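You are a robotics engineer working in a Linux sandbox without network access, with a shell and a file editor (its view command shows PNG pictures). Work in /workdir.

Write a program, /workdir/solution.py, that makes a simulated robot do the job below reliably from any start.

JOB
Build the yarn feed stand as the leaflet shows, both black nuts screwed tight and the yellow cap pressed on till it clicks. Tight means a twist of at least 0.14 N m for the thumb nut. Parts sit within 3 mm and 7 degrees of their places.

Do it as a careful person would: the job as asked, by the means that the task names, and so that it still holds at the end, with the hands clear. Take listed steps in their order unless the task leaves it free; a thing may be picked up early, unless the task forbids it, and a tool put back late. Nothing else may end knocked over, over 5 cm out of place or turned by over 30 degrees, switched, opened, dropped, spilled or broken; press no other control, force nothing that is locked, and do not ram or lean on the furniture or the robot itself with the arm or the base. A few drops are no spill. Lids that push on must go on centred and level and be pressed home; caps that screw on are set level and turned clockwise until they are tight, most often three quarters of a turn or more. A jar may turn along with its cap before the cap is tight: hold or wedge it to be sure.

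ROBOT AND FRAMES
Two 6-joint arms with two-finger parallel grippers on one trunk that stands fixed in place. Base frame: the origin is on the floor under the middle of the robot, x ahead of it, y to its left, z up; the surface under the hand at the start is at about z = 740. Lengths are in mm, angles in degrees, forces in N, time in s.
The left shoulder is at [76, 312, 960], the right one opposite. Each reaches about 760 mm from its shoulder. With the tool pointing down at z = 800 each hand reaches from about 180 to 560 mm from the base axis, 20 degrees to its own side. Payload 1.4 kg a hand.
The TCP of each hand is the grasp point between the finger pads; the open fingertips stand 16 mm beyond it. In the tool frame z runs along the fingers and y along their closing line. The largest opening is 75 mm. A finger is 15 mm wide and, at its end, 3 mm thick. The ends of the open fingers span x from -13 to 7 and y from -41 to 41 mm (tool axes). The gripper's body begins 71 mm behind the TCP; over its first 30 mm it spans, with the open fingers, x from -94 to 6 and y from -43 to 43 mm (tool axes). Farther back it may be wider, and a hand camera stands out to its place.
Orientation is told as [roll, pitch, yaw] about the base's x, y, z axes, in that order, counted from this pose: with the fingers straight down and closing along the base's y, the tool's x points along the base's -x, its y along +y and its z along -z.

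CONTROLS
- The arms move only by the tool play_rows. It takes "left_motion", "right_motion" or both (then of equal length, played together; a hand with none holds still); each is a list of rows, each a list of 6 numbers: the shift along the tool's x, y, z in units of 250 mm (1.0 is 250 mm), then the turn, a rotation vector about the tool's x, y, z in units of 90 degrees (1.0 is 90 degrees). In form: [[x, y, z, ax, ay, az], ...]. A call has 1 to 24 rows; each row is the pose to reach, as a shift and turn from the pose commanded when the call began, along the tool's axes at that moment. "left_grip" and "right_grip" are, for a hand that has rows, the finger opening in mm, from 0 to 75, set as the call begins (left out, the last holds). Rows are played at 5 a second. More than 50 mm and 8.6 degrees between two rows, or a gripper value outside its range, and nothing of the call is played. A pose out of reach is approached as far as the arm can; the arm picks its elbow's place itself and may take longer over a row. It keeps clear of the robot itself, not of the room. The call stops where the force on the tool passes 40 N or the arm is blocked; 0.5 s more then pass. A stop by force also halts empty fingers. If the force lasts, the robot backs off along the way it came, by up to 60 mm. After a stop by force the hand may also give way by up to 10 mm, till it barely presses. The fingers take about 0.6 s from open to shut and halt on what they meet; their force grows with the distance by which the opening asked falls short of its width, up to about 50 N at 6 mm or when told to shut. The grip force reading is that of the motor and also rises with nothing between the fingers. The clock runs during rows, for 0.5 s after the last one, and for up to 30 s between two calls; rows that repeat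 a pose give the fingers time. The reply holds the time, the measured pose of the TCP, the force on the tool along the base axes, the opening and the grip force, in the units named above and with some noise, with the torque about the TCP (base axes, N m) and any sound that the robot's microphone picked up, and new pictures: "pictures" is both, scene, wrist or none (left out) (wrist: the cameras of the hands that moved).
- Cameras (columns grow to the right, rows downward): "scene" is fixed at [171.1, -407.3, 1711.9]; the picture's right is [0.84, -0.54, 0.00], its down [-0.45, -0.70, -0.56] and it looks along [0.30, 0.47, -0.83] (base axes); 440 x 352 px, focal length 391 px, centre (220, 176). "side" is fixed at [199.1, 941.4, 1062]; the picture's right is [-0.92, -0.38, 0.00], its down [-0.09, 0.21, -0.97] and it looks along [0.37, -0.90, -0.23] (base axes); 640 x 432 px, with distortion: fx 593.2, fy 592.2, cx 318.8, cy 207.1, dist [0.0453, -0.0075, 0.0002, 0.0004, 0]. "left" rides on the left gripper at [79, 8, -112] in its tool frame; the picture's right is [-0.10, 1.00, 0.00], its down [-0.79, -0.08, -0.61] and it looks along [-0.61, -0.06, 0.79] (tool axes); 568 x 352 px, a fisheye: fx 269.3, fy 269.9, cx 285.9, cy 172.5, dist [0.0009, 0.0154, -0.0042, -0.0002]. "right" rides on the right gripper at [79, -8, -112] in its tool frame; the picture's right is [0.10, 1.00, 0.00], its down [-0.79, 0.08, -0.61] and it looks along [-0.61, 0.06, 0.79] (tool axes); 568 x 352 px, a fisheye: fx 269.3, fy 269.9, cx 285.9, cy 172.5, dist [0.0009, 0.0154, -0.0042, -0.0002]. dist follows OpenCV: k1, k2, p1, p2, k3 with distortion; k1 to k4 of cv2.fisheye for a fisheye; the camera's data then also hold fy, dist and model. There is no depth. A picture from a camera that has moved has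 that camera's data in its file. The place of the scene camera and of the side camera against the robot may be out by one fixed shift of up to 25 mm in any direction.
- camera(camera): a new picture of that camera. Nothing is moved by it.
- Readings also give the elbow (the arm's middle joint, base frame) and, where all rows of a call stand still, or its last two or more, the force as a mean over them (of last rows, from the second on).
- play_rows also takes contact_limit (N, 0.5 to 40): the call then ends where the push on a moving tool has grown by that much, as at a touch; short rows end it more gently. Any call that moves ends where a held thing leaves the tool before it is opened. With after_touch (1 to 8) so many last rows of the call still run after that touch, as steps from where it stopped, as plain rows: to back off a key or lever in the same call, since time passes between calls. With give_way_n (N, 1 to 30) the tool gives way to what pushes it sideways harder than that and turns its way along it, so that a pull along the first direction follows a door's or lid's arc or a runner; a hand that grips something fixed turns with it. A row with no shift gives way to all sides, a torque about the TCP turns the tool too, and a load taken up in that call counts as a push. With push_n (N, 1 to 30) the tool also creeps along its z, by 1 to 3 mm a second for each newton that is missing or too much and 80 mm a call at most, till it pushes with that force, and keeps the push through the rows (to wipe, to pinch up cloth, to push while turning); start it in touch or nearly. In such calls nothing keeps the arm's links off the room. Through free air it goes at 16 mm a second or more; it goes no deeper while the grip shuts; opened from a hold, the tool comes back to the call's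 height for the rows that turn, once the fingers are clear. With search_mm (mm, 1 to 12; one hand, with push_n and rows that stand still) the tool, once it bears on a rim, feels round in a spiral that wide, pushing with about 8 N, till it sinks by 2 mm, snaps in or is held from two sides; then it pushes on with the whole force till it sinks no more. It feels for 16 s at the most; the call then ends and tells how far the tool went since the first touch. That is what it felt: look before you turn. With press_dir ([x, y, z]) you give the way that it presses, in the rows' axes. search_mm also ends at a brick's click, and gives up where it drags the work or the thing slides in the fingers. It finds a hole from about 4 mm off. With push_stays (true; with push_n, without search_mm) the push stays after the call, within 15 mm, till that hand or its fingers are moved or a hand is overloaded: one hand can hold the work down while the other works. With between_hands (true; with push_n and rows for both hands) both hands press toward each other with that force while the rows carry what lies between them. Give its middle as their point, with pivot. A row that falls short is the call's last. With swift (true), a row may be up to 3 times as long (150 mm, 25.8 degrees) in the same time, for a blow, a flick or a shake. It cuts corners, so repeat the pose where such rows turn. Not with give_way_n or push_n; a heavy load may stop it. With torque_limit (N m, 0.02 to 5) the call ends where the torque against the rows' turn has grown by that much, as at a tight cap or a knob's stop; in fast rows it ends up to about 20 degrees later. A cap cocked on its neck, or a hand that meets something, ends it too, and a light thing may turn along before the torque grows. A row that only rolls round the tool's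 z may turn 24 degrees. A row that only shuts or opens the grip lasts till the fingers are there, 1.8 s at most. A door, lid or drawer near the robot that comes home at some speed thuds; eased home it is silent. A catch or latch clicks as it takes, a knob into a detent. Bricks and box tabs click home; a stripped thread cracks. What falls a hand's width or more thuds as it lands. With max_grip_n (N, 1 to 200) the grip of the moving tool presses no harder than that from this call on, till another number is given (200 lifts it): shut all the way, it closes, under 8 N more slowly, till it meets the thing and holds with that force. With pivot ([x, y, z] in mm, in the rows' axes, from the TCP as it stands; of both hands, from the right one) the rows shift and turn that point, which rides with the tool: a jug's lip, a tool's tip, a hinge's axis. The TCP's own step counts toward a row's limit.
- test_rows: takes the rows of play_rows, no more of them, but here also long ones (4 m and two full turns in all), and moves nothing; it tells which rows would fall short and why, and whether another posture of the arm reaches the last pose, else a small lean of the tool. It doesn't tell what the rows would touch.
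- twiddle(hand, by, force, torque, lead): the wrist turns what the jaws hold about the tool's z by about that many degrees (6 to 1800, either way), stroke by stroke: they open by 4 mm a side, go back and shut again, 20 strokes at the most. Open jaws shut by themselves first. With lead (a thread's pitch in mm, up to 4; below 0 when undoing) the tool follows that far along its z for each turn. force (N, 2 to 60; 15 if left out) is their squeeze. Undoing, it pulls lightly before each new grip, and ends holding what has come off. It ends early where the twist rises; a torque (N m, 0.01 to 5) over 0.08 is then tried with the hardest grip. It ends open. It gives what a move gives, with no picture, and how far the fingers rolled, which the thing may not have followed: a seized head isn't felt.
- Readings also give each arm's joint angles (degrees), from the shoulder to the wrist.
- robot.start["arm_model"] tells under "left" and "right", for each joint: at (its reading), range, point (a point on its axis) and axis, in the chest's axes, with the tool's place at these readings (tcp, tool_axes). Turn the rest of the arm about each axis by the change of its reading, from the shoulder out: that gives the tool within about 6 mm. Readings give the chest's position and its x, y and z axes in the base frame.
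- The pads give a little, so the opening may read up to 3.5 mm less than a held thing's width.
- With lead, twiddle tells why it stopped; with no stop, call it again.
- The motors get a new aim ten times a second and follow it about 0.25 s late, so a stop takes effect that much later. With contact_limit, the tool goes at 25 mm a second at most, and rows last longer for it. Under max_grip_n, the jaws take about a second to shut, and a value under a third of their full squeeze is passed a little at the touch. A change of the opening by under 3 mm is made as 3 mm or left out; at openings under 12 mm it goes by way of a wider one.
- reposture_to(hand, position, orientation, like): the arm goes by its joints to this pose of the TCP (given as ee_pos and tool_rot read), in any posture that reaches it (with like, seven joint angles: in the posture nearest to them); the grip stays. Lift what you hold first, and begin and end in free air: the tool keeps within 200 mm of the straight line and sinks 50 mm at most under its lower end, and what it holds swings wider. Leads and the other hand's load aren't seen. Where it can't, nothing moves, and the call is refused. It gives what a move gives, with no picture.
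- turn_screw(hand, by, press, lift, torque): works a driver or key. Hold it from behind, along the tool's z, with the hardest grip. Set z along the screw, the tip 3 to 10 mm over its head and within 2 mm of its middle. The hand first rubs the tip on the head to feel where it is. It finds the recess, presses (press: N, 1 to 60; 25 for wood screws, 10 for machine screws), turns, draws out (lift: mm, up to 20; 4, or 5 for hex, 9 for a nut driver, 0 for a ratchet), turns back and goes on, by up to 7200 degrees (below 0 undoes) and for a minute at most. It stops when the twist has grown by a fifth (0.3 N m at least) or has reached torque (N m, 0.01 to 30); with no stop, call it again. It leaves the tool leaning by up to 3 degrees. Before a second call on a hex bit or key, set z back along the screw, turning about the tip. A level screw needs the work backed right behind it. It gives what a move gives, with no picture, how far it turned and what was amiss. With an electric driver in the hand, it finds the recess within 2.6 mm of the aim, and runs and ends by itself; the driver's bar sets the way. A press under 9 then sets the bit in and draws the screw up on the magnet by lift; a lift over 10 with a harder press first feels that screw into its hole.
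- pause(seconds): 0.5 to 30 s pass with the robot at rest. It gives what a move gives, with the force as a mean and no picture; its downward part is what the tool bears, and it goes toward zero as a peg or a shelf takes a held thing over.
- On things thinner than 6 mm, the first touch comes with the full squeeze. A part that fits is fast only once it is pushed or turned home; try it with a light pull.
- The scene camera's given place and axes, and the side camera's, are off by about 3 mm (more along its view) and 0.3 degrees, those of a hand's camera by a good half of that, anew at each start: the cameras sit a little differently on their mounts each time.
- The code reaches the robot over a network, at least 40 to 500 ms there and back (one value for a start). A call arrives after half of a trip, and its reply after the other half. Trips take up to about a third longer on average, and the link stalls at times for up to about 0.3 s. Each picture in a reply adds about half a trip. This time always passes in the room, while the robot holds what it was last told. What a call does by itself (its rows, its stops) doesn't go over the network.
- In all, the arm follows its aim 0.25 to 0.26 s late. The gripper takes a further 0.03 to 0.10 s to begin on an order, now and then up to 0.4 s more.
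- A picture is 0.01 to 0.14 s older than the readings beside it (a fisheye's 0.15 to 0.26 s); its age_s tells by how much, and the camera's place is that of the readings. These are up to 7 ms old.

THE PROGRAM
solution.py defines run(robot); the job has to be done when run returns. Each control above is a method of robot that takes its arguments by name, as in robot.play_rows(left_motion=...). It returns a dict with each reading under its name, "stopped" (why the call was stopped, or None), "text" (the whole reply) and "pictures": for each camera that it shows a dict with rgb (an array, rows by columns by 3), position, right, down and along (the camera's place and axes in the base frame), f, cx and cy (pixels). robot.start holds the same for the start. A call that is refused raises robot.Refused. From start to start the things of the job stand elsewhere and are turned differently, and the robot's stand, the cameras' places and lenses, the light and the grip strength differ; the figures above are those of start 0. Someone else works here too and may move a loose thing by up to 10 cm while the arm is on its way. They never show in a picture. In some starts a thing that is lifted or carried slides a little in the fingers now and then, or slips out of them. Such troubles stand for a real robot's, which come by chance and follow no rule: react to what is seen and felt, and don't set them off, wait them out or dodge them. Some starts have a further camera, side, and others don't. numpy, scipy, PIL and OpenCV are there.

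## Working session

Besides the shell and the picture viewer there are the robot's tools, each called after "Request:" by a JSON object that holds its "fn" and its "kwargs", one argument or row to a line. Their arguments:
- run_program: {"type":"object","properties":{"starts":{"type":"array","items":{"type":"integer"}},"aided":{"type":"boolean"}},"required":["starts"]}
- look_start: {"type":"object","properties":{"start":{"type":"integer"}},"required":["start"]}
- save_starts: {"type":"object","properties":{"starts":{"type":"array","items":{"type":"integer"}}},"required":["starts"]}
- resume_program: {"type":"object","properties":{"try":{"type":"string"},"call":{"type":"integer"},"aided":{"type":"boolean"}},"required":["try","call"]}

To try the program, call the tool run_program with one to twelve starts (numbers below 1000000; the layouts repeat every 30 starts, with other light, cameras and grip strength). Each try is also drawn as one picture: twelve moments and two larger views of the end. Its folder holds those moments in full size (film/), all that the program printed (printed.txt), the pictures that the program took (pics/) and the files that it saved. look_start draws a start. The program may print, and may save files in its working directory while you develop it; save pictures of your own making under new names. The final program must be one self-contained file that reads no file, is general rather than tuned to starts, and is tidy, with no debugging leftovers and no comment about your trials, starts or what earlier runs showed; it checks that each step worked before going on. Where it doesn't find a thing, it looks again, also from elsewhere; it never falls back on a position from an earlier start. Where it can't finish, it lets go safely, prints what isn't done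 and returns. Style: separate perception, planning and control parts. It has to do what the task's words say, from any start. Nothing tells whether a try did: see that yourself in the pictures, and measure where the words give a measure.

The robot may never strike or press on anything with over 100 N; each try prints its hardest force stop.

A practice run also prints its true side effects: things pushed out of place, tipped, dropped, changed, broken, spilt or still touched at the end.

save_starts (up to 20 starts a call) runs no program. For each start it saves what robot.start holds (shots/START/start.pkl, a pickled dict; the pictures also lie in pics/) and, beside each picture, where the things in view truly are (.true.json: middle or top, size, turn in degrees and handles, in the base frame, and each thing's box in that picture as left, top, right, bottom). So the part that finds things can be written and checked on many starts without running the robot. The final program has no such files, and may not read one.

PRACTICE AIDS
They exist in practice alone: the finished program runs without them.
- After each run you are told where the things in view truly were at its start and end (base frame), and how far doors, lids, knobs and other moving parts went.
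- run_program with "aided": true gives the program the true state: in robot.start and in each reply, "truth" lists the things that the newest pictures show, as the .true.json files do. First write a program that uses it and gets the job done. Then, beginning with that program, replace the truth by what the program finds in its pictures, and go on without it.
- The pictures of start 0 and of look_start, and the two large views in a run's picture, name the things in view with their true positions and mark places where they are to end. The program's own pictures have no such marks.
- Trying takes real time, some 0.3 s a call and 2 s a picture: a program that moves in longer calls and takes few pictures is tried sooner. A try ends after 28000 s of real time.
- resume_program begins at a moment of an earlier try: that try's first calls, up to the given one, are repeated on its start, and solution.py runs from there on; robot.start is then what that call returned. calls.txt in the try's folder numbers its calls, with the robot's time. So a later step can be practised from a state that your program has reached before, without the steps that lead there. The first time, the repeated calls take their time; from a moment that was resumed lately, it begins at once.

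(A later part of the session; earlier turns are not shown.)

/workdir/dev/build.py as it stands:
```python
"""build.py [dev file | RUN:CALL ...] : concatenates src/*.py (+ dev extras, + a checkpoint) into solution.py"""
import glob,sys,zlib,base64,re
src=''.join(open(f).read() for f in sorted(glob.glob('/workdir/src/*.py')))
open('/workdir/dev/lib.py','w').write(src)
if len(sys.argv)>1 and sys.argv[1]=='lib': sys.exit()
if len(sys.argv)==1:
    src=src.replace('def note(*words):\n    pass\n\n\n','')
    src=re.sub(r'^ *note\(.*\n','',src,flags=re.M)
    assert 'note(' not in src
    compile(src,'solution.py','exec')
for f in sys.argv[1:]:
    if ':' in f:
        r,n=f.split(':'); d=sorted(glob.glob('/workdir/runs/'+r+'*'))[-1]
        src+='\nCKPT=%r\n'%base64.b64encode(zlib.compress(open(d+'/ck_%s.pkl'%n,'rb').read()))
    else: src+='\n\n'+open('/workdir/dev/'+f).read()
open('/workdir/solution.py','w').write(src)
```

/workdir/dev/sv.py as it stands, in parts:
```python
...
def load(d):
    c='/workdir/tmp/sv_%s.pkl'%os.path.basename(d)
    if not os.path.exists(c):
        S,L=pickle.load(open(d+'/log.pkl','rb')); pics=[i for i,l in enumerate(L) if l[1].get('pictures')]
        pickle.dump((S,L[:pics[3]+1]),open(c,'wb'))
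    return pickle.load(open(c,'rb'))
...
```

```bash
cd /workdir; python3 - <<'EOF'
import pickle,numpy as np
np.set_printoptions(precision=1,suppress=True,linewidth=200)
S,L=pickle.load(open('/workdir/runs/029_start265/log.pkl','rb'))
for n in range(730,754):
    name,k,r=L[n-1]; m=k.get('right_motion')
    tr={t['name']:(t['centre'],t.get('tilt')) for t in r.get('truth') or [] if t['name'] in('mast cap','guide bar')}
    print(n,name[:5],len(m) if m else '-',(np.array(m[-1])*[250,250,250,90,90,90]).round(0) if m else '',r['right_ee_pos'],np.array(r['right_joint angles'])[[1,3,4,5]],'F',r['right_ft_force'],r['right_gripper_width'],tr.get('mast cap'),r.get('heard',''))
print(L[733][2]['text'][:700])
EOF
```

```text
730 play_ 2 [15. -1.  6.  0.  3. -0.] [540.7, 18.5, 919.2] [43.7 64.6 31.1 90.9] F [-4.0, -3.3, 18.3] 21.1 ([537.0, 39.0, 937.0], 4) 
731 play_ 2 [15. -0.  6.  0.  3. -0.] [539.6, 17.4, 917.5] [43.8 64.7 31.4 91. ] F [-4.9, -3.4, 21.1] 21.1 ([538.0, 39.0, 937.0], 4) 
732 play_ 3 [16. -0.  6.  0.  3. -0.] [538.6, 16.4, 911.9] [44.3 64.7 31.6 91.1] F [-3.3, -1.7, 22.3] 21.1 ([538.0, 40.0, 937.0], 4) 
733 play_ 3 [16. -0.  9.  0.  4. -0.] [539.0, 15.9, 911.0] [44.6 64.2 32.1 91.3] F [-4.8, -3.7, 25.4] 21.1 ([538.0, 40.0, 937.0], 4) 
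734 play_ 2 [12. -1.  7.  0.  3. -0.] [543.0, 22.3, 921.7] [44.1 63.7 30.9 90.4] F [-1.6, -0.8, 4.1] 21.1 ([537.0, 40.0, 937.0], 4) 
735 repos -  [543.7, 22.5, 922.7] [44.1 63.7 30.8 90.4] F [-2.1, -0.3, 3.0] 21.1 ([537.0, 40.0, 938.0], 4) 
736 repos -  [543.5, 23.2, 922.9] [44.1 63.7 30.8 90.2] F [-1.9, -0.7, 1.9] 21.1 ([537.0, 40.0, 938.0], 4) 
737 play_ 24 [176.  -3.  28.   1.  32.  -0.] [539.6, 16.6, 911.1] [44.9 63.8 32.4 91.1] F [-3.1, -2.9, 22.5] 21.1 ([538.0, 40.0, 937.0], 3) 
738 play_ 5 [31. -1. 14.  0.  7. -0.] [543.3, 22.2, 921.5] [44.2 63.6 31.  90.4] F [-0.9, 0.8, 3.0] 21.1 ([537.0, 40.0, 937.0], 3) 
739 repos -  [543.7, 22.2, 922.6] [44.1 63.5 31.  90.4] F [-1.6, -0.9, 2.9] 21.1 ([537.0, 40.0, 938.0], 3) 
740 repos -  [543.4, 23.4, 923.2] [44.1 63.6 30.9 90.3] F [-1.2, -0.9, 2.7] 21.1 ([537.0, 40.0, 938.0], 3) 
741 play_ 24 [176.  -2.  28.   0.  32.  -0.] [539.4, 16.9, 911.2] [45.1 63.2 32.8 91.1] F [-5.3, -3.4, 21.3] 21.1 ([538.0, 40.0, 937.0], 3) 
742 play_ 7 [43. -1. 19.  0.  9. -0.] [543.0, 21.8, 921.7] [44.2 63.5 31.3 90.5] F [-1.0, -1.2, 3.8] 21.1 ([537.0, 39.0, 937.0], 3) 
743 repos -  [543.8, 22.1, 922.8] [44.2 63.4 31.2 90.6] F [-1.2, -1.0, 2.9] 21.1 ([537.0, 39.0, 938.0], 3) 
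744 repos -  [543.4, 22.9, 923.2] [44.1 63.5 31.  90.4] F [-2.1, -1.3, 2.4] 21.1 ([537.0, 39.0, 938.0], 3) 
745 play_ 24 [177.  -3.  28.   0.  32.  -0.] [538.9, 17.3, 911.1] [44.8 64.  32.2 91.2] F [-4.4, -4.1, 21.8] 21.1 ([538.0, 40.0, 937.0], 3) 
746 play_ 9 [56. -1. 23.  0. 12. -0.] [541.6, 20.7, 920.3] [44.1 64.  31.2 90.7] F [-1.8, -0.3, 2.3] 21.1 ([537.0, 39.0, 937.0], 3) 
747 repos -  [543.5, 21.3, 922.9] [43.9 63.9 30.8 90.9] F [-1.3, -0.1, 1.9] 21.1 ([537.0, 38.0, 938.0], 3) 
748 repos -  [543.3, 22.4, 923.4] [43.9 63.9 30.7 90.7] F [-0.6, -0.6, 1.5] 21.1 ([537.0, 39.0, 938.0], 3) 
749 play_ 24 [177.  -3.  27.   0.  32.  -0.] [538.5, 15.9, 911.3] [44.7 64.1 32.3 91.5] F [-3.3, -2.1, 22.2] 21.1 ([538.0, 39.0, 936.0], 2) snap
750 play_ 11 [68. -1. 27.  0. 15. -0.] [541.2, 20.0, 921.0] [43.9 64.  31.4 91. ] F [-1.8, -0.8, 2.5] 21.1 ([535.0, 37.0, 936.0], 1) 
751 repos -  [541.4, 20.1, 921.8] [43.8 64.  31.4 91. ] F [-1.7, -0.5, 2.2] 21.1 ([535.0, 37.0, 936.0], 1) 
752 repos -  [541.1, 20.7, 921.7] [43.8 64.  31.3 90.8] F [-0.4, -0.5, 0.8] 21.1 ([535.0, 37.0, 936.0], 1) 
753 play_ 3 [ 0.  1.  0. -0. -0.  0.] [540.9, 21.1, 921.7] [43.8 64.  31.3 90.8] F [-0.3, 0.0, -1.0] 21.1 ([535.0, 37.0, 936.0], 1) 
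time_s: 2005.3
left_ee_pos: [543.0, 183.1, 1028.3]
left_tool_rot: [-10.4, -38.0, -3.2]
left_ft_force: [0.3, -0.1, 0.5]
left_wrist_torque: [0.02, -0.02, 0.06]
left_gripper_width: 0.0
left_grasp_force: 41.6
left_joint angles: [11.2, 25.0, 0.0, 69.0, 47.0, 84.6, 6.3]
left_elbow: [189.1, 274.1, 1199.0]
right_ee_pos: [543.0, 22.3, 921.7]
right_tool_rot: [0.7, -41.2, 32.1]
right_ft_force: [-1.6, -0.8, 4.1]
right_wrist_torque: [0.04, 0.04, 0.04]
right_gripper_width: 21.1
right_grasp_force: 56.6
right_joint angles: [33.7, 44.1, 0.0, 63.7, 30.9, 90.4, 1.2]
right_elbow: [229.9, -187.0, 1148.9]
right joints allow a turn about the tool's z of: [120.0, -120.0]
chest position: [-0.1, 0.0, 959.9]
chest axe
```

```bash
cd /workdir && wc -l src/*.py && python3 dev/build.py && wc -l solution.py && cp solution.py tmp/solution_029plain.py && rm -rf tmp/src_029 && cp -r src tmp/src_029 && awk 'length>120{print FILENAME": "FNR": "length}' solution.py
```

```text
   248 src/a_geometry.py
   146 src/b_models.py
   686 src/c_perception.py
   362 src/d_planning.py
   221 src/e_control.py
   625 src/f_job.py
  2288 total
2258 solution.py
solution.py: 1357: 124
solution.py: 1387: 122
solution.py: 1432: 124
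solution.py: 1439: 121
solution.py: 1620: 124
solution.py: 1684: 124
solution.py: 1697: 125
solution.py: 2083: 122
```

```bash
cd /workdir && cat src/f_job.py
```

```text
# ======================================================================================
# Job
# ======================================================================================

def note(*words):
    pass


class Job:
    """The leaflet's steps. Each is tried several times, and looked at before the next begins."""

    RESISTING, TIGHT = 0.15, 0.28  # N m as read; the wrist's own friction makes up to 0.1 of it

    def __init__(self, robot):
        self.rig = Rig(robot)
        self.world, self.arms = self.rig.world, self.rig.arms
        self.base, self.mast = self.world.one("base"), self.world.one("mast")
        self.steps = self.leaflet()

    def leaflet(self):
        """The steps in their order: the kind of part, the side it is taken from, its place, how it is fitted."""
        def pair(kind, name, spots, mouth, rest, fit):
            return [(kind, side, Place(f"{side} {name}", side, self.base, spots[side], mouth, rest), fit) for side in spots]

        steps, height = [], COLLAR_TOP + 0.4
        for kind in ("tension disc", "wax ring", "brass weight"):
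            steps += pair(kind, "post", POSTS, POST_TOP, height, self.drop_on)
            height += SHAPES[kind].height + 0.3
        steps += pair("thumb nut", "post", POSTS, POST_TOP, SHAFT_TOP, self.screw_on)
        steps += pair("cone seat", "spindle", SPINDLES, SPINDLE_TOP, PLATE_TOP + 0.8, self.drop_on)
        for kind, side, source in (("red cone", "left", "right"), ("blue cone", "right", "left")):
            place = Place(f"{side} spindle", side, self.base, SPINDLES[side], SPINDLE_TOP, PLATE_TOP + 12.5)
            steps.append((kind, source, place, self.drop_on))
        return steps + [
            ("mast", "right", Place("socket", "right", self.base, SOCKET, SOCKET_TOP, PLATE_TOP + 1), self.drop_on),
            ("guide bar", "left", Place("mast", "right", self.mast, (0, 0), TENON_TOP, MAST_SHOULDER, PIN_TOP), self.lay_on),
            ("cap", "right", Place("mast", "right", self.mast, (0, 0), PIN_TOP, TENON_TOP), self.press_on)]

    def build(self):
        self.survey()
        while self.steps:
            self.carry_out(*self.steps[0])
            self.steps.pop(0)

    def carry_out(self, kind, side, place, fit):
        last = None
        for _ in range(12):
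            try:
                if last:
                    self.recover(place, keep=None if isinstance(last, BadGrip) else kind)
                return fit(self.choose(kind, side, place), place)
            except Trouble as trouble:
                print(f"{kind}: {trouble}")
                last = trouble
        raise Trouble(f"the {kind} could not be fitted")

    def recover(self, place, keep=None):
        """After a trouble, frees the hands, notes what they have lost, and puts down all but the kind to keep."""
        for arm in self.arms.values():
            arm.ease()
            thing = self.world.held(arm.hand)
            if thing and thing.slipped_out():
                arm.grip(handling_of(thing).opening)
                if np.linalg.norm(place.offset(thing)[:2]) < 8 and place.height(thing) < place.tip + 10:
                    self.lodge(thing, place, place.rest)
                else:
                    thing.lose()
            elif thing:
                for _ in range(4):
                    if self.world.room_round(thing, thing.pose) < 12:
                        arm.rise(22)
            lost = [thing.last_seen for thing in self.world.things if not thing.known and thing.last_seen is not None]
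            near_lost = any(np.linalg.norm(point - arm.hand.pose[:3, 3]) < 180 for point in lost)
            if not self.world.held(arm.hand) and (near_lost or arm.plan.clearance(arm.hand.joints[None])[0] < 15):
                arm.grip(max(arm.hand.opening + 16, 42))
                arm.back_off(45)
        for arm in self.arms.values():
            if (thing := self.world.held(arm.hand)) and thing.kind != keep:
                self.put_down(arm, thing)

    def leave(self):
        """Stands down what the hands still hold, and takes them clear."""
        if any(thing.held_by() for thing in self.world.things):
            with suppress(Trouble):
                self.recover(self.steps[0][2])
        for arm in self.arms.values():
            with suppress(Trouble):
                self.retire(arm)

    def retire(self, *arms):
        for arm in arms:
            if np.abs(arm.hand.joints - arm.plan.home()).max() > 5 * DEG:
                arm.travel(arm.plan.home())

    # ---------------------------------------------------------------- finding

    def survey(self):
        for yaw, tilt, x, y in ((0, 0, 290, 220), (-20, 8, 410, 120)):
            for arm in self.arms.values():
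                side = arm.plan.outward
                tool = upright([x, y * side, TABLE_Z + 220], yaw * side * DEG) @ pose(tilted(tilt * DEG), [0, 0, 0])
                arm.travel(arm.reach(tool), opening=0)
                self.rig.look(arm)
        self.retire(*self.arms.values())
        self.search(self.world.things)

    def search(self, things):
        """Looks over the table until these things are known, beginning where a missing one was last seen."""
        spots = [np.array([x, y, TABLE_Z]) for x in (330, 500, 670) for y in range(-400, 401, 160)]
        missing = [thing for thing in things if not thing.known]
        last = [np.r_[thing.last_seen[:2], TABLE_Z] for thing in missing if thing.last_seen is not None]
        spots.sort(key=lambda spot: np.linalg.norm(spot - (last + [[500, 0, TABLE_Z]])[0]))
        for spot in last + spots:
            self.verify()
            if all(thing.known for thing in things):
                return
            note("search", [thing.kind for thing in things if not thing.known], spot)
            self.look_over(spot, distance=300)
        self.verify()

    def verify(self):
        """Looks from elsewhere at what has been seen only once, and forgets it unless it is there."""
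        for thing in self.world.things:
            for distance in (220, 280):
                if thing.known and thing.only_from is not None:
                    note("verify", thing.kind, thing.pose[:3, 3])
                    self.look_over(thing.pose[:3, 3], distance=distance, across=thing.pose[:3, 3] - thing.only_from)
            if thing.known and thing.only_from is not None:
                thing.lose()

    def look_over(self, spot, **wishes):
        arm = self.nearest_arm(spot)
        self.retire(self.rig.other(arm))
        self.view(arm, spot, height=170, **wishes)
        self.rig.look(arm)

    def nearest_arm(self, point):
        return self.arms["left" if point[1] > 0 else "right"]

    def choose(self, kind, side, place):
        """The part of this kind that is in hand or at the place, or else the loose one farthest to this side."""
        for thing in self.world.all(kind):
            if thing.held_by() or thing.place is place:
                return thing
        self.search([self.base, *self.world.all(kind)])
        loose = [thing for thing in self.world.all(kind) if thing.loose()]
        if not (loose and self.base.known):
            raise Trouble(f"no {kind if self.base.known else 'base'} is to be seen")
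        return max(loose, key=lambda thing: thing.pose[1, 3] * self.arms[side].plan.outward)

    def view(self, arm, target, **wishes):
        """Turns a hand's camera on the target; empty fingers are shut, to be out of the way."""
        arm.travel(arm.plan.viewpoint(target, **wishes), opening=0)

    def watch(self, arm, target):
        """Brings the other hand's camera to where it sees the target across this hand's line of sight."""
        self.view(self.rig.other(arm), target, across=target - arm.hand.camera[:3, 3])

    def look_at_held(self, arm, thing, carrier=None):
        """Finds out how the thing lies in the fingers now, and against what it is to go on; it may have slid."""
        seen, carrier_seen = False, not carrier
        if carrier:
            carrier.nudged()
        for attempt, share in enumerate((0.1, 0.1, 1.0, 2.0)):
            if attempt:
                self.watch(arm, thing.pose[:3, 3])
            thing.loosen(thing.play() * share)
            sights = self.rig.look(*self.arms.values())
            seen, carrier_seen = sights.get(thing), carrier_seen or sights.get(carrier)
            note("held", thing.kind, seen, carrier_seen, untwist(invert(arm.hand.pose) @ thing.pose)[:3], arm.hand.opening, round(thing.doubt(carrier or arm.hand), 2))
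            if seen and carrier_seen and (not carrier or thing.doubt(carrier) < 1.2):
                return
        if not seen:
            raise BadGrip(f"the {thing.kind} is not to be made out in the fingers")
        if not carrier_seen:
            raise Trouble(f"the {carrier.kind} is not to be made out")

    # ---------------------------------------------------------------- taking

    def taker(self, thing, place=None, limit=np.inf):
        """An arm, a handling and a grip to take the thing with and to bring it to the place, or None."""
        arms, options = sorted(self.arms.values(), key=lambda arm: -arm.plan.outward * thing.pose[1, 3]), []
        for rank, (handling, arm) in enumerate(product(handlings_of(thing), arms)):
            if not any(cost < rank + 1 for cost, *_ in options):
                grip, cost = arm.plan.grasp(thing, handling, place)
                options.append((cost + rank, arm, handling, grip))
        cost, *best = min(options, key=lambda option: option[0])
        note("taker", [round(option[0], 1) for option in options])
        return best if cost < limit else None

    def fetch(self, thing, place=None):
        """Takes the thing with an arm that can also bring it to its place, and gives that arm."""
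        if thing.held_by():
            return self.arms[thing.held_by().side]
        for _ in range(4):
            if found := self.taker(thing, place):
                arm, handling, grip = found
                note("plan", arm.side, thing.kind, round(np.arccos(-grip[2, 2]) / DEG))
                self.retire(self.rig.other(arm))
                self.approach(arm, thing, handling, grip)
                self.take(arm, thing, handling)
                return arm
            if self.taker(thing):
                self.move_aside(thing, thing, place)
            else:
                self.move_aside(self.obstacle(thing), thing)
        raise Trouble(f"the {thing.kind} is out of reach")

    def obstacle(self, wanted):
        """The loose thing without which the wanted one could be taken."""
        loose = [thing for thing in self.world.things if thing.loose() and thing is not wanted]
        for thing in sorted(loose, key=lambda thing: np.linalg.norm((thing.pose - wanted.pose)[:3, 3])):
            with thing.supposed(shift()):
                if self.taker(wanted):
                    return thing
        wanted.lose()
        raise Trouble(f"the {wanted.kind} is out of reach")

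    def move_aside(self, thing, wanted, place=None):
        """Stands the thing on a spot where the wanted one can then be taken, at ease if that can be."""
        def helps(frame, limit):
            with thing.supposed(frame):
                return self.taker(wanted, place, limit)

        for limit, spot in product((6, np.inf), bare_spots(self.world, thing)[:60]):
            if (all(helps(shift(x, y) @ spot.resting, limit) for x, y in product((-25, 25), repeat=2))
                    and self.taker(thing, spot)):
                note("aside", thing.kind, spot.resting[:3, 3])
                return self.set_down(self.fetch(thing, spot), thing, spot)
        raise Trouble(f"there is no better spot for the {thing.kind}")

    def approach(self, arm, thing, handling, grip):
        """Brings the open fingers round the thing."""
        def look(needed):
            before, seen = thing.pose, self.rig.look(arm).get(thing)
            if thing.known and (seen is False or needed and not seen):
                thing.lose()
            if not thing.known or np.linalg.norm((thing.pose - before)[:3, 3]) > 25:
                raise Trouble(f"the {thing.kind} is not where it was")

        goal = arm.reach(thing.pose @ grip)
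        run_ins = np.interp(-(thing.pose @ grip)[2, 2], [0.25, 0.65], [1.3, 2.5])  # a level camera has to be low
        arm.travel(goal - run_ins * arm.run_in(goal), opening=handling.opening)
        look(needed=True)
        for _ in range(4):
            down = arm.swing(apply(thing.pose @ grip, FINGERTIP))
            above = shift(*(down / down[2] * (5 if handling.grounded else 0)))
            arm.settle(arm.reach(above @ thing.pose @ grip))
            look(needed=False)
            miss = (invert(above @ thing.pose @ grip) @ arm.hand.pose)[:3, 3]
            note("take", thing.kind, miss)
            if np.linalg.norm(miss) < (3 if handling.grounded else 2):
                break
        if handling.grounded:
            arm.dip(0.7 * DEG + 8 / -down[2])

    def take(self, arm, thing, handling):
        """Shuts the fingers on the thing and lifts it."""
        hand = arm.hand
        arm.grip(0, max_grip_n=handling.squeeze)
        hand.strained()
        turn = askew(thing, hand.pose)
        if abs(turn) > 6 * DEG:
            pivot = shift(*apply(hand.pose, FINGERTIP))
            thing.put(None, pivot @ upright([0, 0, 0], turn) @ invert(pivot) @ thing.pose, spread((4, 4, 0.5), DEG))
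        thing.loosen(thing.shape.sliding(thing.pose, 2, 4 * DEG) + spread(0, (0.3 * DEG, 0.3 * DEG, 0)))
        seen = self.rig.look(arm).get(thing)
        note("  shut", seen, hand.opening, (invert(hand.pose) @ thing.pose)[:3, 3])
        if not (thing.known and abs(hand.opening - handling.width + 1) < 4):
            raise Trouble(f"the fingers did not get the {thing.kind}")
        thing.centred_in(hand)
        if handling.grounded and thing.shape.rests_flat(thing.pose):
            hand.touches(FINGERTIP, thing.shape.ground(thing.pose))
        thing.pass_to(hand)
        start = hand.pose
        for height in (10, 22, 40) if thing is self.mast else (20,):
            arm.steer(shift(z=height) @ start, pace=7.0)
            note("  lifted", (hand.pose - start)[:3, 3], untwist(invert(start) @ hand.pose)[3:] / DEG)
        hand.strained()

    def put_down(self, arm, thing):
        """Stands the held thing on the table, if there is a spot for it with this grip."""
        grip = invert(thing.pose) @ arm.hand.pose
        for spot in bare_spots(self.world, thing):
            frames = turned(thing.shape, spot.resting)
            if arm.plan.placing_cost(frames, [grip], spot, handling_of(thing).opening).min() < 3:
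                return self.set_down(arm, thing, spot)

    def set_down(self, arm, thing, spot):
        frame = spot.resting @ arm.plan.facing(thing, handling_of(thing), spot)
        self.retire(self.rig.other(arm))
        self.hover(arm, thing, shift(z=12) @ frame)
        with suppress(BadGrip):
            self.look_at_held(arm, thing)
< truncated lines 297-330 >
...s foot past the tip of its place, feeling round where it lands on the rim."""
        def entered():
            past = place.tip - place.height(thing)
            if 0.3 * enough < past < enough + 2:
                place.carrier.nudged()
                arm.hand.strained()
                self.rig.look(*self.arms.values())
            note("   entered?", place.offset(thing)[:2], round(past, 1), round(place.tip - place.height(thing), 1), arm.force)
            return place.tip - place.height(thing) > enough

        trim = np.zeros(3)
        for attempt in range(1, 13):
            aim = rotation(attempt * 45 * DEG * UP) @ [2.2 * (attempt > 3 and attempt % 2 == 0), 0, 0]
            self.bring(arm, thing, place.frame(place.tip - depth) @ shift(*aim + trim) @ facing, learn=False)
            if entered():
                return
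            trim = np.clip(trim + (aim - place.offset(thing)) * [0.5, 0.5, 0], -3, 3)
            for widest in (2.0, 2.6):
                arm.rub(thing.pose[:3, 3], apply(place.frame(0), aim), 1.5, widest)
                if entered():
                    return
            self.bring(arm, thing, place.frame(place.tip + 6) @ facing)
            if attempt % 2 == 0:
                self.watch(arm, place.frame(place.tip)[:3, 3])
            self.look_at_held(arm, thing, place.carrier)
        raise BadGrip(f"the {thing.kind} does not go on")

    def lower(self, arm, thing, place, facing):
        """Takes the thing down its axis until it rests or goes no farther."""
        stride = 12
        for _ in range(6):
            height = place.offset(thing)[2]
            goal = place.frame(place.rest + max(height - stride, -2.5)) @ facing
            arm.glide(goal @ invert(thing.pose) @ arm.hand.pose, pace=6)
            note("   lower", place.offset(thing), arm.force)
            if place.offset(thing)[2] > max(4, height - stride + 6):
                arm.rub(thing.pose[:3, 3], place.frame(0)[:3, 3], 2.5, 2.0)
                note("   rub", place.offset(thing), arm.force)
            if place.offset(thing)[2] < 3 or place.offset(thing)[2] > height - 6:
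                return
            stride = 28

    def lodge(self, thing, place, height):
        """From now on the thing belongs to its place, and is expected at this height on its axis."""
        yaw = yaw_of(invert(place.frame(0)) @ thing.pose) if thing.kind == "guide bar" else 0.0
        thing.put(place.carrier, upright([*place.at, height], wrap(yaw, np.pi)),
                  spread((0.4, 0.4, 1.0), (DEG, DEG, 2 * DEG * (thing.kind == "guide bar"))))
        thing.place, thing.seated, thing.last_seat = place, False, (place.carrier, thing.local, place)

    def check_on(self, arm, thing, place, leeway):
        """Makes sure by sight that the held thing is on its axis and may be let go."""
        arm.ease()
        arm.hand.strained()
        self.look_at_held(arm, thing, place.carrier)
        note("check on", place.offset(thing))
        if np.linalg.norm(place.offset(thing)) > leeway:
            raise Trouble(f"the {thing.kind} has not gone on")

    def let_go(self, arm, opening):
        arm.ease()
        arm.grip(opening)
        arm.hand.strained()

    def confirm(self, arm, thing, place, leeway=3.0):
        """Makes sure by sight that the thing is on its axis, level, and down to within the leeway."""
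        place.carrier.nudged()
        for _ in range(4):
            seen = self.rig.look(*self.arms.values()).get(thing)
            note("confirm", seen, place.offset(thing), round(lean_of(thing.pose) / DEG, 1))
            if seen and (np.abs(place.offset(thing)) < (4, 4, leeway)).all() and lean_of(thing.pose) < 7 * DEG:
                thing.seated = True
                return
            target = apply(thing.pose, thing.shape.centre)
            self.retire(self.rig.other(arm))
            self.view(arm, target)
            self.watch(arm, target)
        thing.lose()
        raise Trouble(f"the {thing.kind} does not sit on the {place.name}")

    def drop_on(self, thing, place):
        """Fits a part that slides home by its own weight."""
        arm, handling = self.nearest_arm(thing.pose[:3, 3]), handling_of(thing)
        if thing.place is not place:
            arm = self.fetch(thing, place)
            facing = arm.plan.facing(thing, handling, place)
            self.present(arm, thing, place, facing)
            self.engage(arm, thing, place, facing)
            self.lower(arm, thing, place, facing)
            if thing is self.mast:
                self.check_on(arm, thing, place, leeway=8)
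            self.lodge(thing, place, place.rest)
            self.let_go(arm, handling.opening)
            arm.back_off(30)
        self.confirm(arm, thing, place)

    # ---------------------------------------------------------------- the nuts

    def screw_on(self, nut, place):
        arm, handling = self.arms[place.side], handling_of(nut)
        if nut.place is place:
            self.confirm(arm, nut, place, leeway=9)
        else:
            arm = self.fetch(nut, place)
            self.start_thread(arm, nut, place, handling)
        self.run_down(arm, nut, place, handling)
        arm.back_off(30)
        self.confirm(arm, nut, place)

    def start_thread(self, arm, nut, place, handling):
        grip, start, end = arm.plan.stroke(place.frame(place.mouth), [invert(nut.pose) @ arm.hand.pose], handling.opening)
        facing = upright([0, 0, 0], (start + 2 * end) / 3 if start - end < 90 * DEG else (start + end) / 2 + 20 * DEG)
        self.present(arm, nut, place, facing)
        self.engage(arm, nut, place, facing, depth=4.5, enough=1.5)
        self.retire(self.rig.other(arm))
        height, grip = place.height(nut), invert(nut.pose) @ arm.hand.pose
        self.lodge(nut, place, height)
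        arm.check(arm.orbit(place.frame(height - 4), grip, end + wrap(yaw_of(facing) - end), end, 8 * DEG))
        self.let_go(arm, handling.opening)

    def run_down(self, arm, nut, place, handling):
        """Turns the nut stroke by stroke until it is tight."""
        grip, start, end = arm.plan.stroke(place.frame(place.rest), handling.grips, handling.opening)
        note("stroke", round(np.arccos(-grip[2, 2]) / DEG), round((start - end) / DEG))
        height, turned, unseen = place.height(nut), 0.0, 2 * np.pi
        if np.linalg.norm((arm.hand.pose - nut.pose)[:3, 3]) > 20:
            self.retire(self.rig.other(arm))
            goal = arm.reach(place.frame(height) @ upright([0, 0, 0], start) @ grip)
            arm.travel(goal - 2.5 * arm.run_in(goal), opening=handling.opening)
            self.rig.look(arm)
            arm.settle(arm.reach(place.frame(height) @ upright([0, 0, 0], start) @ grip))
        while turned < 10 * 2 * np.pi:
            self.regrip(arm, place.frame(height), grip, start)
            if unseen > 1.9 * np.pi:
                nut.loosen(spread((0.2, 0.2, 1.5), 0))
                if self.rig.look(arm).get(nut):
                    height, unseen = place.height(nut), 0.0
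                note("  nut at", round(height, 2), unseen)
            self.pinch(arm, handling, 30)
            resists = self.turn(arm, place.frame(height - 1), grip, start, end, height < place.rest + 2)
            arm.grip(handling.opening)
            turned, unseen = turned + start - end, unseen + start - end
            height -= THREAD_PITCH * (start - end) / (2 * np.pi)
            due, height = height < place.rest - 0.5, max(height, place.rest)
            self.lodge(nut, place, height)
            if resists or due:
                self.regrip(arm, place.frame(height), grip, (start + end) / 2 + 15 * DEG)
                if self.tighten(arm, place.frame(height), handling):
                    return
        raise Trouble("the nut does not get tight")

    def regrip(self, arm, axis, grip, yaw):
        """Takes the open fingers back round the nut."""
        now = invert(axis) @ arm.hand.pose
        start = yaw + wrap(np.arctan2(-now[0, 1], now[1, 1]) - yaw + 80 * DEG) - 80 * DEG
        goal = axis @ upright([0, 0, 0], yaw) @ grip
        off = untwist(invert(axis @ upright([0, 0, 0], start) @ grip) @ arm.hand.pose)
        if np.linalg.norm(off[:3]) > 5 or np.linalg.norm(off[3:]) > 4 * DEG:
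            arm.glide(axis @ upright([0, 0, 4], start) @ grip)
        arm.check(arm.orbit(axis @ shift(z=1), grip, start, yaw, 14 * DEG))
        for _ in range(3):
            note("  back", (invert(goal) @ arm.hand.pose)[:3, 3])
            if np.linalg.norm((invert(goal) @ arm.hand.pose)[:3, 3]) < 3.2:
                return
            arm.settle(arm.reach(goal))

    def pinch(self, arm, handling, squeeze):
        arm.grip(0, max_grip_n=squeeze)
        if abs(arm.hand.opening - handling.width + 1) > 4:
            arm.grip(handling.opening)
            raise Trouble("the fingers have shut on nothing")

    def turn(self, arm, axis, grip, start, end, wary):
        """One stroke; a wary one goes in short stages and ends where the nut resists. Tells whether it did."""
        for a, b in pairwise(np.linspace(start, end, 5 if wary else 2)):
            stopped = arm.orbit(axis, grip, a, b)
            astray = (invert(axis @ upright([0, 0, 0], b) @ grip) @ arm.hand.pose)[:3, 3]
            note("  turned", round(b / DEG), arm.torque[2], astray, arm.hand.opening)
            if stopped or (wary and (arm.torque[2] > self.RESISTING or np.linalg.norm(astray) > 6)):
                return True
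        return False

    def tighten(self, arm, axis, handling):
        """Twists with the hardest grip, a little more at a time so that the thread is safe. Tells if it holds."""
        self.pinch(arm, handling, 200)
        joints, grip, twists = arm.hand.joints, invert(axis) @ arm.hand.pose, []
        for ahead in np.arange(1.2, 9, 0.5) * DEG:
            goal = arm.plan.solve(axis @ upright([0, 0, 0], -ahead) @ grip, joints, arm.hand.slack)[0]
            arm.check(arm.play([arm.leading(joints, goal)] * 3))
            twists.append(arm.torque[2])
            if len(twists) > 1 and min(twists[-2:]) > self.TIGHT or len(twists) > 5 and max(twists) < self.RESISTING:
                break
        note("  tighten", np.array(twists))
        arm.grip(handling.opening)
        return np.median(twists[-3:]) > self.TIGHT - 0.03

    # ---------------------------------------------------------------- the bar and the cap

    def pass_on(self, giver, bar, place):
        """The other hand takes the bar by its faces, the only way in which it can reach the mast's top."""
        taker = self.rig.other(giver)
        frame, grip = taker.plan.meeting(giver.plan, bar, BAR_BY_FACES, place)
        note("meeting", frame[:3, 3], round(yaw_of(frame) / DEG), untwist(grip))
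        self.retire(taker)
        giver.travel(self.holding(giver, bar, frame))
        taker.travel(taker.reach(bar.pose @ grip @ shift(z=-55)), opening=60)
        self.look_at_held(giver, bar)
        for back in (25, 0, 0, 0):
            taker.steer(bar.pose @ grip @ shift(z=-back))
            self.rig.look(*self.arms.values())
            miss = untwist(invert(bar.pose @ grip) @ taker.hand.pose)
            note("  reach", miss[:3], miss[3:] / DEG)
            if np.linalg.norm(miss[:3]) < 3.5:
                break
        taker.grip(0, max_grip_n=BAR_BY_FACES.squeeze)
        note("  shut", taker.hand.opening)
        if abs(taker.hand.opening - BAR_BY_FACES.width) > 4:
            taker.grip(60)
            taker.back_off(45)
            raise Trouble("the second hand did not get the bar")
        giver.grip(44)
        bar.pass_to(taker.hand)
        bar.put(taker.hand, invert(grip), bar.play() / 2)
        giver.back_off(40)
        taker.hand.strained()
        self.look_at_held(taker, bar)
        return taker

    def lay_on(self, bar, place):
        arm = self.nearest_arm(bar.pose[:3, 3])
        if bar.place is not place:
            arm = self.fetch(bar)
            if arm.hand.opening > BAR_BY_FACES.width + 5:
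                arm = self.pass_on(arm, bar, place)
            facing = arm.plan.facing(bar, BAR_BY_FACES, place)
            self.present(arm, bar, place, facing)
            self.engage(arm, bar, place, facing)
            self.find_tenon(arm, bar, place, facing)
            self.lower(arm, bar, place, facing)
            self.check_on(arm, bar, place, leeway=6)
            self.lodge(bar, place, place.rest)
            self.let_go(arm, BAR_BY_FACES.opening)
            arm.back_off(45)
        self.confirm(arm, bar, place)

    def find_tenon(self, arm, bar, place, facing):
        """With the pin through the bar's hole, feels round until the hole drops over the tenon."""
        for attempt in range(12):
            arm.glide(place.frame(place.mouth - 4) @ facing @ invert(bar.pose) @ arm.hand.pose, pace=4)
            note("   tenon", place.offset(bar)[:2], round(place.mouth - place.height(bar), 1), arm.force)
            if place.height(bar) > place.mouth - 3:
                arm.rub(bar.pose[:3, 3], place.frame(0)[:3, 3], 1.5, (2.0, 2.6, 3.2)[attempt % 3])
                note("   rub", place.offset(bar)[:2], round(place.mouth - place.height(bar), 1), arm.force)
            if place.height(bar) < place.mouth - 3:
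                return
            if attempt % 3 == 2:
                self.look_at_held(arm, bar, place.carrier)
        raise Trouble("the bar does not go over the tenon")

    def press_on(self, cap, place):
        arm, handling, clicks = self.arms[place.side], handling_of(cap), self.rig.clicks
        if cap.place is place:
            self.confirm(arm, cap, place, leeway=5)
            grip, cost = arm.plan.grasp(cap, handling)
            self.retire(self.rig.other(arm))
            self.approach(arm, cap, handling, grip)
        else:
            arm = self.fetch(cap, place)
            facing = arm.plan.facing(cap, handling, place)
            self.present(arm, cap, place, facing)
            self.engage(arm, cap, place, facing)
        point = cap.pose[:3, 3]
        self.pinch(arm, handling, 200)
        for force in range(4, 33, 2):
            stopped = arm.play(arm.plan.steps([arm.aim, arm.bearing_down(point, [0, 0, -force])], 8, 3 * DEG))
            note("  press", force, arm.force, arm.torque)
            if self.rig.clicks > clicks or stopped and "blocked" not in stopped:
                break
        if self.rig.clicks == clicks and cap.held_by():
            self.check_on(arm, cap, place, leeway=4)
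        self.lodge(cap, place, place.rest)
        self.let_go(arm, handling.opening)
        arm.back_off(30)
        self.confirm(arm, cap, place)
        if self.rig.clicks == clicks:
            raise Trouble("the cap has not clicked")


def run(robot):
    job = Job(robot)
    try:
        job.build()
    except Trouble as trouble:
        print(f"Giving up: {trouble}.")
        for kind, _, place, _ in job.steps:
            print(f"Not done: {kind} on the {place.name}.")
    job.leave()
```

```bash
cd /workdir && sed -n 295,332p src/f_job.py; cat src/e_control.py
```

```text
        with suppress(BadGrip):
            self.look_at_held(arm, thing)
        self.bring(arm, thing, shift(z=6) @ frame)
        self.bring(arm, thing, shift(z=-3) @ frame, learn=False)
        note("set down", (invert(frame) @ thing.pose)[:3, 3], round(lean_of(thing.pose) / DEG, 1))
        thing.put(None, frame, thing.shape.sliding(frame, 3, 3 * DEG))
        self.let_go(arm, handling_of(thing).opening)
        arm.back_off(35)
        if not self.rig.look(*self.arms.values()).get(thing):
            thing.lose()
            raise Trouble(f"the {thing.kind} does not stand where it was put")

    # ---------------------------------------------------------------- fitting

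    def holding(self, arm, thing, frame):
        return arm.reach(frame @ invert(thing.pose) @ arm.hand.pose)

    def hover(self, arm, thing, frame):
        goal = self.holding(arm, thing, frame)
        arm.travel(goal - arm.run_in(goal))

    def bring(self, arm, thing, frame, **options):
        """A fine move that brings the held thing straight down to this pose."""
        arm.settle(self.holding(arm, thing, frame), (invert(arm.hand.pose) @ thing.pose)[:3, 3], **options)

    def present(self, arm, thing, place, facing):
        """Holds the thing just over its place, with both cameras on it."""
        self.retire(self.rig.other(arm))
        self.hover(arm, thing, place.frame(place.tip + 8) @ facing)
        self.watch(arm, place.frame(place.tip)[:3, 3])
        self.look_at_held(arm, thing)
        self.bring(arm, thing, place.frame(place.tip + 6) @ facing)
        self.look_at_held(arm, thing, place.carrier)

    def engage(self, arm, thing, place, facing, depth=6.0, enough=3.0):
        """Brings the thing's foot past the tip of its place, feeling round where it lands on the rim."""
        def entered():
            past = place.tip - place.height(thing)


# ======================================================================================
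# Control
# ======================================================================================

class Arm:
    """Moves one arm by joint angles. Each joint trails its aim by its friction, which is allowed for."""

    ROW_UNITS = np.repeat([250.0, np.pi / 2], 3)
    LAG = np.radians([0.35, 1.3, 0.75, 0.8, 0.65, 0.55])
    STIFFNESS = np.array([80.0, 80.0, 80.0, 10.0, 10.0, 10.0])  # N m per radian
    SHOULDER = np.eye(6)[1]

    def __init__(self, rig, side):
        self.rig, self.side = rig, side
        self.hand, self.plan = rig.world.hands[side], Planner(rig.world, side)
        self.chain = self.hand.chain
        self.command, self.aim, self.uplift = read_tool(rig.robot.start, side), self.chain.rest, np.zeros(6)
        self.read(rig.robot.start)
        # Every fine move ends with the joints running in these senses; the trim makes up for what they still trail.
        self.senses, self.trim = np.array([self.plan.outward, 1, -1, -1, self.plan.outward, 1]), np.zeros(6)

    def read(self, reply):
        self.joint_angles = reply[self.side + "_joint angles"]
        self.measured = read_tool(reply, self.side)
        joints = self.chain.solve(self.measured, np.radians(self.joint_angles)[Chain.JOINTS])[0]
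        self.hand.moved(joints, self.aim, reply[self.side + "_gripper_width"])
        self.force = np.array(reply.get(self.side + "_mean force", reply[self.side + "_ft_force"]))
        self.torque = np.array(reply[self.side + "_wrist_torque"])

    def lag(self, joints):
        """How far the joints trail a moving aim; the shoulder's friction grows with the arm's stretch."""
        return np.where(self.SHOULDER, 3 * DEG * max(0.3, self.hand.levers(joints)[1]), self.LAG)

    def pushing(self, joints, point, force):
        """How far the aim has to lie beyond the joints for a point of the tool to push with this force."""
        return np.asarray(force) @ self.chain.jacobian(joints, point)[:3] / 1000 / self.STIFFNESS

    def carrying(self, joints):
        """What is added to the aim to bear the held thing's weight."""
        if not (thing := self.rig.world.held(self.hand)):
            return np.zeros(6)
        middle = apply(invert(self.hand.pose) @ thing.pose, thing.shape.centre)
        return self.pushing(joints, middle, WEIGHTS.get(thing.kind, 0) * UP)

    def play(self, aims, opening=None, **options):
        """Plays one row for each of the joint aims, or more where one would be too long. Tells why it stopped."""
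        if opening is not None:
            options[self.side + "_grip"] = float(np.clip(opening, 0, 75))
        scale, uplift = 3 if options.get("swift") else 1, self.carrying(aims[-1])
        aims = self.plan.steps([self.aim + self.uplift - uplift, *aims], 46 * scale, 8 * DEG * scale, least=1)
        for first in range(0, len(aims), 24):
            part = aims[first:first + 24]
            tools = self.chain.forward(part + uplift)
            options[self.side + "_motion"] = (untwist(invert(self.command) @ tools) / self.ROW_UNITS).tolist()
            reply = self.rig.play_rows(**options)
            self.command, self.aim, self.uplift = tools[-1], part[-1], uplift
            self.rig.read(reply)
            if reply["stopped"] or "out of reach" in reply["text"]:
                for arm in self.rig.arms.values():
                    arm.regain()
                stopped = reply["stopped"] or "a pose was out of reach"
                held_by_friction = "blocked" in stopped and np.abs(aims[-1] - self.hand.joints).max() < 3 * DEG
                return None if held_by_friction else stopped
        return None

    def regain(self):
        """After a call that has ended early the commanded pose is unknown, so it is set to the measured one."""
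        self.command, self.aim, self.uplift = self.measured, self.hand.joints, np.zeros(6)
        turn = Rotation.from_matrix(self.measured[:3, :3] @ TOOL_DOWN).as_euler("xyz", degrees=True)
        with suppress(self.rig.robot.Refused):
            self.rig.read(self.rig.robot.reposture_to(hand=self.side, position=self.measured[:3, 3].tolist(),
                                                      orientation=turn.tolist(), like=list(self.joint_angles)))

    def check(self, stopped):
        if stopped:
            raise Trouble(f"the {self.side} arm did not finish a move: {stopped}")

    def follow(self, corners, pace=35.0, rest=2, **options):
        """Runs the aim through the corners at so many mm a row."""
        path = list(self.plan.steps([self.aim, *corners], pace, min(pace / 5, 7) * DEG))
        self.check(self.play(path + path[-1:] * rest, **options))

    def leading(self, start, end):
        """The aim that takes the joints from the start to the end against their friction."""
        return end + self.lag(end) * np.clip((end - start) / (0.4 * DEG), -1, 1)

    def travel(self, goal, opening=None):
        """Sets the fingers and follows a clear route, slowly where it is near things, since fast joints stray."""
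        if opening is not None and abs(opening - self.hand.opening) > 3:
            self.grip(opening)
        legs = [(a, b) for a, b in pairwise([self.hand.joints] + self.plan.route(goal)) if np.abs(b - a).max() > 1e-6]
        aims = self.plan.steps([self.aim] * 2 + [self.leading(a, b) for a, b in legs], 8.5, 1.7 * DEG)
        rows = np.cumsum(1 / np.clip(self.plan.clearance(aims) // 11, 1, 4))
        self.follow(aims[np.diff(np.ceil(rows), append=np.inf) > 0])

    def grip(self, opening, **options):
        self.play([self.aim] * 2, opening, **options)

    def run_in(self, goal, point=(0, 0, 0)):
        """A turn of every joint, each in its usual sense, that brings a point of the tool straight down."""
        slope = self.chain.jacobian(goal, point)[:3] * self.senses * DEG * np.array([[2.0], [2.0], [0.25]])
        usual = [0.7, 3.2, 1.0, 1.0, 1.3, 1.2]
        fit = lsq_linear(np.vstack([slope, np.eye(6)]), np.r_[0, 0, -6, usual], (0.6, 5))
        return fit.x * self.senses * DEG

    def settle(self, goal, point=(0, 0, 0), learn=True, **options):
        """Backs off upward and runs in to the goal, always alike, so that the joints trail alike."""
        lag = self.senses * self.lag(goal)
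        back, end = goal - self.run_in(goal, point) - lag, goal + lag + self.trim
        path = list(self.plan.steps([self.aim, back], 22, 4 * DEG)) + [back] * 2
        path += list(np.linspace(back, end, 7)[1:]) + [end] * 2 + [goal + (end - goal) / 3] * 2
        self.check(self.play(path, **options))
        if learn and np.abs(goal - self.hand.joints).max() < 1.5 * DEG:
            self.trim = np.clip(self.trim + 0.3 * (goal - self.hand.joints), -0.6 * DEG, 0.6 * DEG)

    def ease(self, **options):
        """Takes the strain off the arm where it stands."""
        self.follow([self.hand.joints], pace=15, **options)

    def reach(self, tool):
        """The readings at which a fine move leaves the tool truly at this pose."""
        slack = -np.clip(self.senses * self.LAG + self.trim, -0.45 * DEG, 0.45 * DEG)
        joints, reached = self.plan.solve(tool, slack=slack, reserve=0.4)
        if not reached:
            raise Trouble(f"a pose is out of the {self.side} arm's reach")
        return joints

    def trace(self, tools, rest=2, **options):
        """Plays one row for each of these poses of the tool."""
        joints = [self.hand.joints]
        for tool in tools:
            joints.append(self.plan.solve(tool, joints[-1], self.hand.slack)[0])
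        aims = [self.leading(joints[max(0, i - 2)], joints[i]) for i in range(1, len(joints))]
        first = joints[0] + 0.7 * (aims[min(1, len(aims) - 1)] - joints[min(2, len(aims))])
        path = list(self.plan.steps([self.aim, first], 25, 7 * DEG)) + aims
        return self.play(path + path[-1:] * rest, **options)

    def glide(self, tool, pace=10.0, **options):
        """Takes the tool along a straight line to a nearby pose."""
        way = untwist(invert(self.hand.pose) @ tool)
        count = int(max(np.linalg.norm(way[:3]) / pace, np.linalg.norm(way[3:]) / (4 * DEG))) + 1
        self.check(self.trace(self.hand.pose @ twist(np.outer(np.arange(1, count + 1) / count, way)), **options))

    def orbit(self, axis, grip, start, end, step=12 * DEG, **options):
        """Turns a grip about the z of a frame, from one yaw to another, slowing toward both ends."""
        times = np.linspace(0, 1, int(abs(end - start) / step) + 3)[1:]
        yaws = start + (end - start) * (times - 0.7 * np.sin(2 * np.pi * times) / (2 * np.pi))
        return self.trace(axis @ upright([0, 0, 0], yaws) @ grip, swift=True, **options)

    def steer(self, tool, **options):
        """Glides to a pose and then makes up for what the joints have trailed."""
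        self.glide(tool, **options)
        for _ in range(2):
            if np.linalg.norm((tool - self.hand.pose)[:3, 3]) > 3:
                joints, goal = self.hand.joints, self.plan.solve(tool, self.hand.joints, self.hand.slack)[0]
                aims = np.array([self.aim + goal - joints, self.leading(joints, goal)])
                self.follow([np.where(goal > joints, aims.max(0), aims.min(0))], pace=10)

    def rise(self, height):
        self.steer(shift(z=height) @ self.hand.pose, pace=7.0)

    def back_off(self, length):
        self.glide(self.hand.pose @ shift(z=-length))

    def swing(self, point):
        """How a point of the base frame that rides with the tool moves as the shoulder alone turns downward."""
        return self.chain.jacobian(self.hand.joints, apply(invert(self.hand.pose), point))[:3, 1]

    def dip(self, angle):
        """Turns the shoulder alone; the other joints' friction keeps them where they are."""
        self.follow([self.hand.joints + (angle + self.lag(self.hand.joints)) * self.SHOULDER], pace=3.0)

    def bearing_down(self, point, force):
        """The aim with which a point of the base frame, riding with the tool, presses with this force."""
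        joints = self.hand.joints
        return joints + self.lag(joints) * self.SHOULDER + self.pushing(joints, apply(invert(self.hand.pose), point), force)

    def rub(self, point, towards, press, widest):
        """Bears down lightly at a point while a growing force to the side goes round, to feel for a way in."""
        turns = np.arange(21) * 2 * np.pi / 7 + RANDOM.uniform(0, 2 * np.pi)
        sizes = np.linspace(0.4, 1, len(turns)) * widest
        forces = np.c_[sizes * np.cos(turns), sizes * np.sin(turns), np.full(len(turns), -press)]
        joints = self.hand.joints
        centring = self.plan.solve(shift(*(towards - point)[:2]) @ self.hand.pose, joints, self.hand.slack)[0] - joints
        aims = list(self.bearing_down(point, np.vstack([forces, [[0, 0, -press]], [[0, 0, -0.5]] * 2])) + centring)
        self.check(self.play(aims, swift=True))


class Rig:
    """The robot with both arms and the picture of the world that its readings and cameras feed."""

    def __init__(self, robot):
        self.robot, self.world = robot, World(robot.start)
        self.arms = {side: Arm(self, side) for side in self.world.hands}
        self.clicks = 0

    def other(self, arm):
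        return next(other for other in self.arms.values() if other is not arm)

    def play_rows(self, **arguments):
        try:
            return self.robot.play_rows(**arguments)
        except self.robot.Refused as refusal:
            raise Trouble(f"a move was refused: {refusal}") from refusal

    def read(self, reply):
        for arm in self.arms.values():
            arm.read(reply)
        self.clicks += any(sound in reply.get("heard", "") for sound in ("click", "snap"))

    def views(self, *arms):
        """Pictures from these hands, taken once they are at rest."""
        reply = self.play_rows(pictures="wrist", **{arm.side + "_motion": [[0.0] * 6] * 2 for arm in arms})
        self.read(reply)
        return [View(reply["pictures"][arm.side], arm.hand) for arm in arms]

    def look(self, *arms):
        """Updates the world. Gives True for things seen, False for those that should have been."""
        return self.world.survey(self.views(*arms))
```

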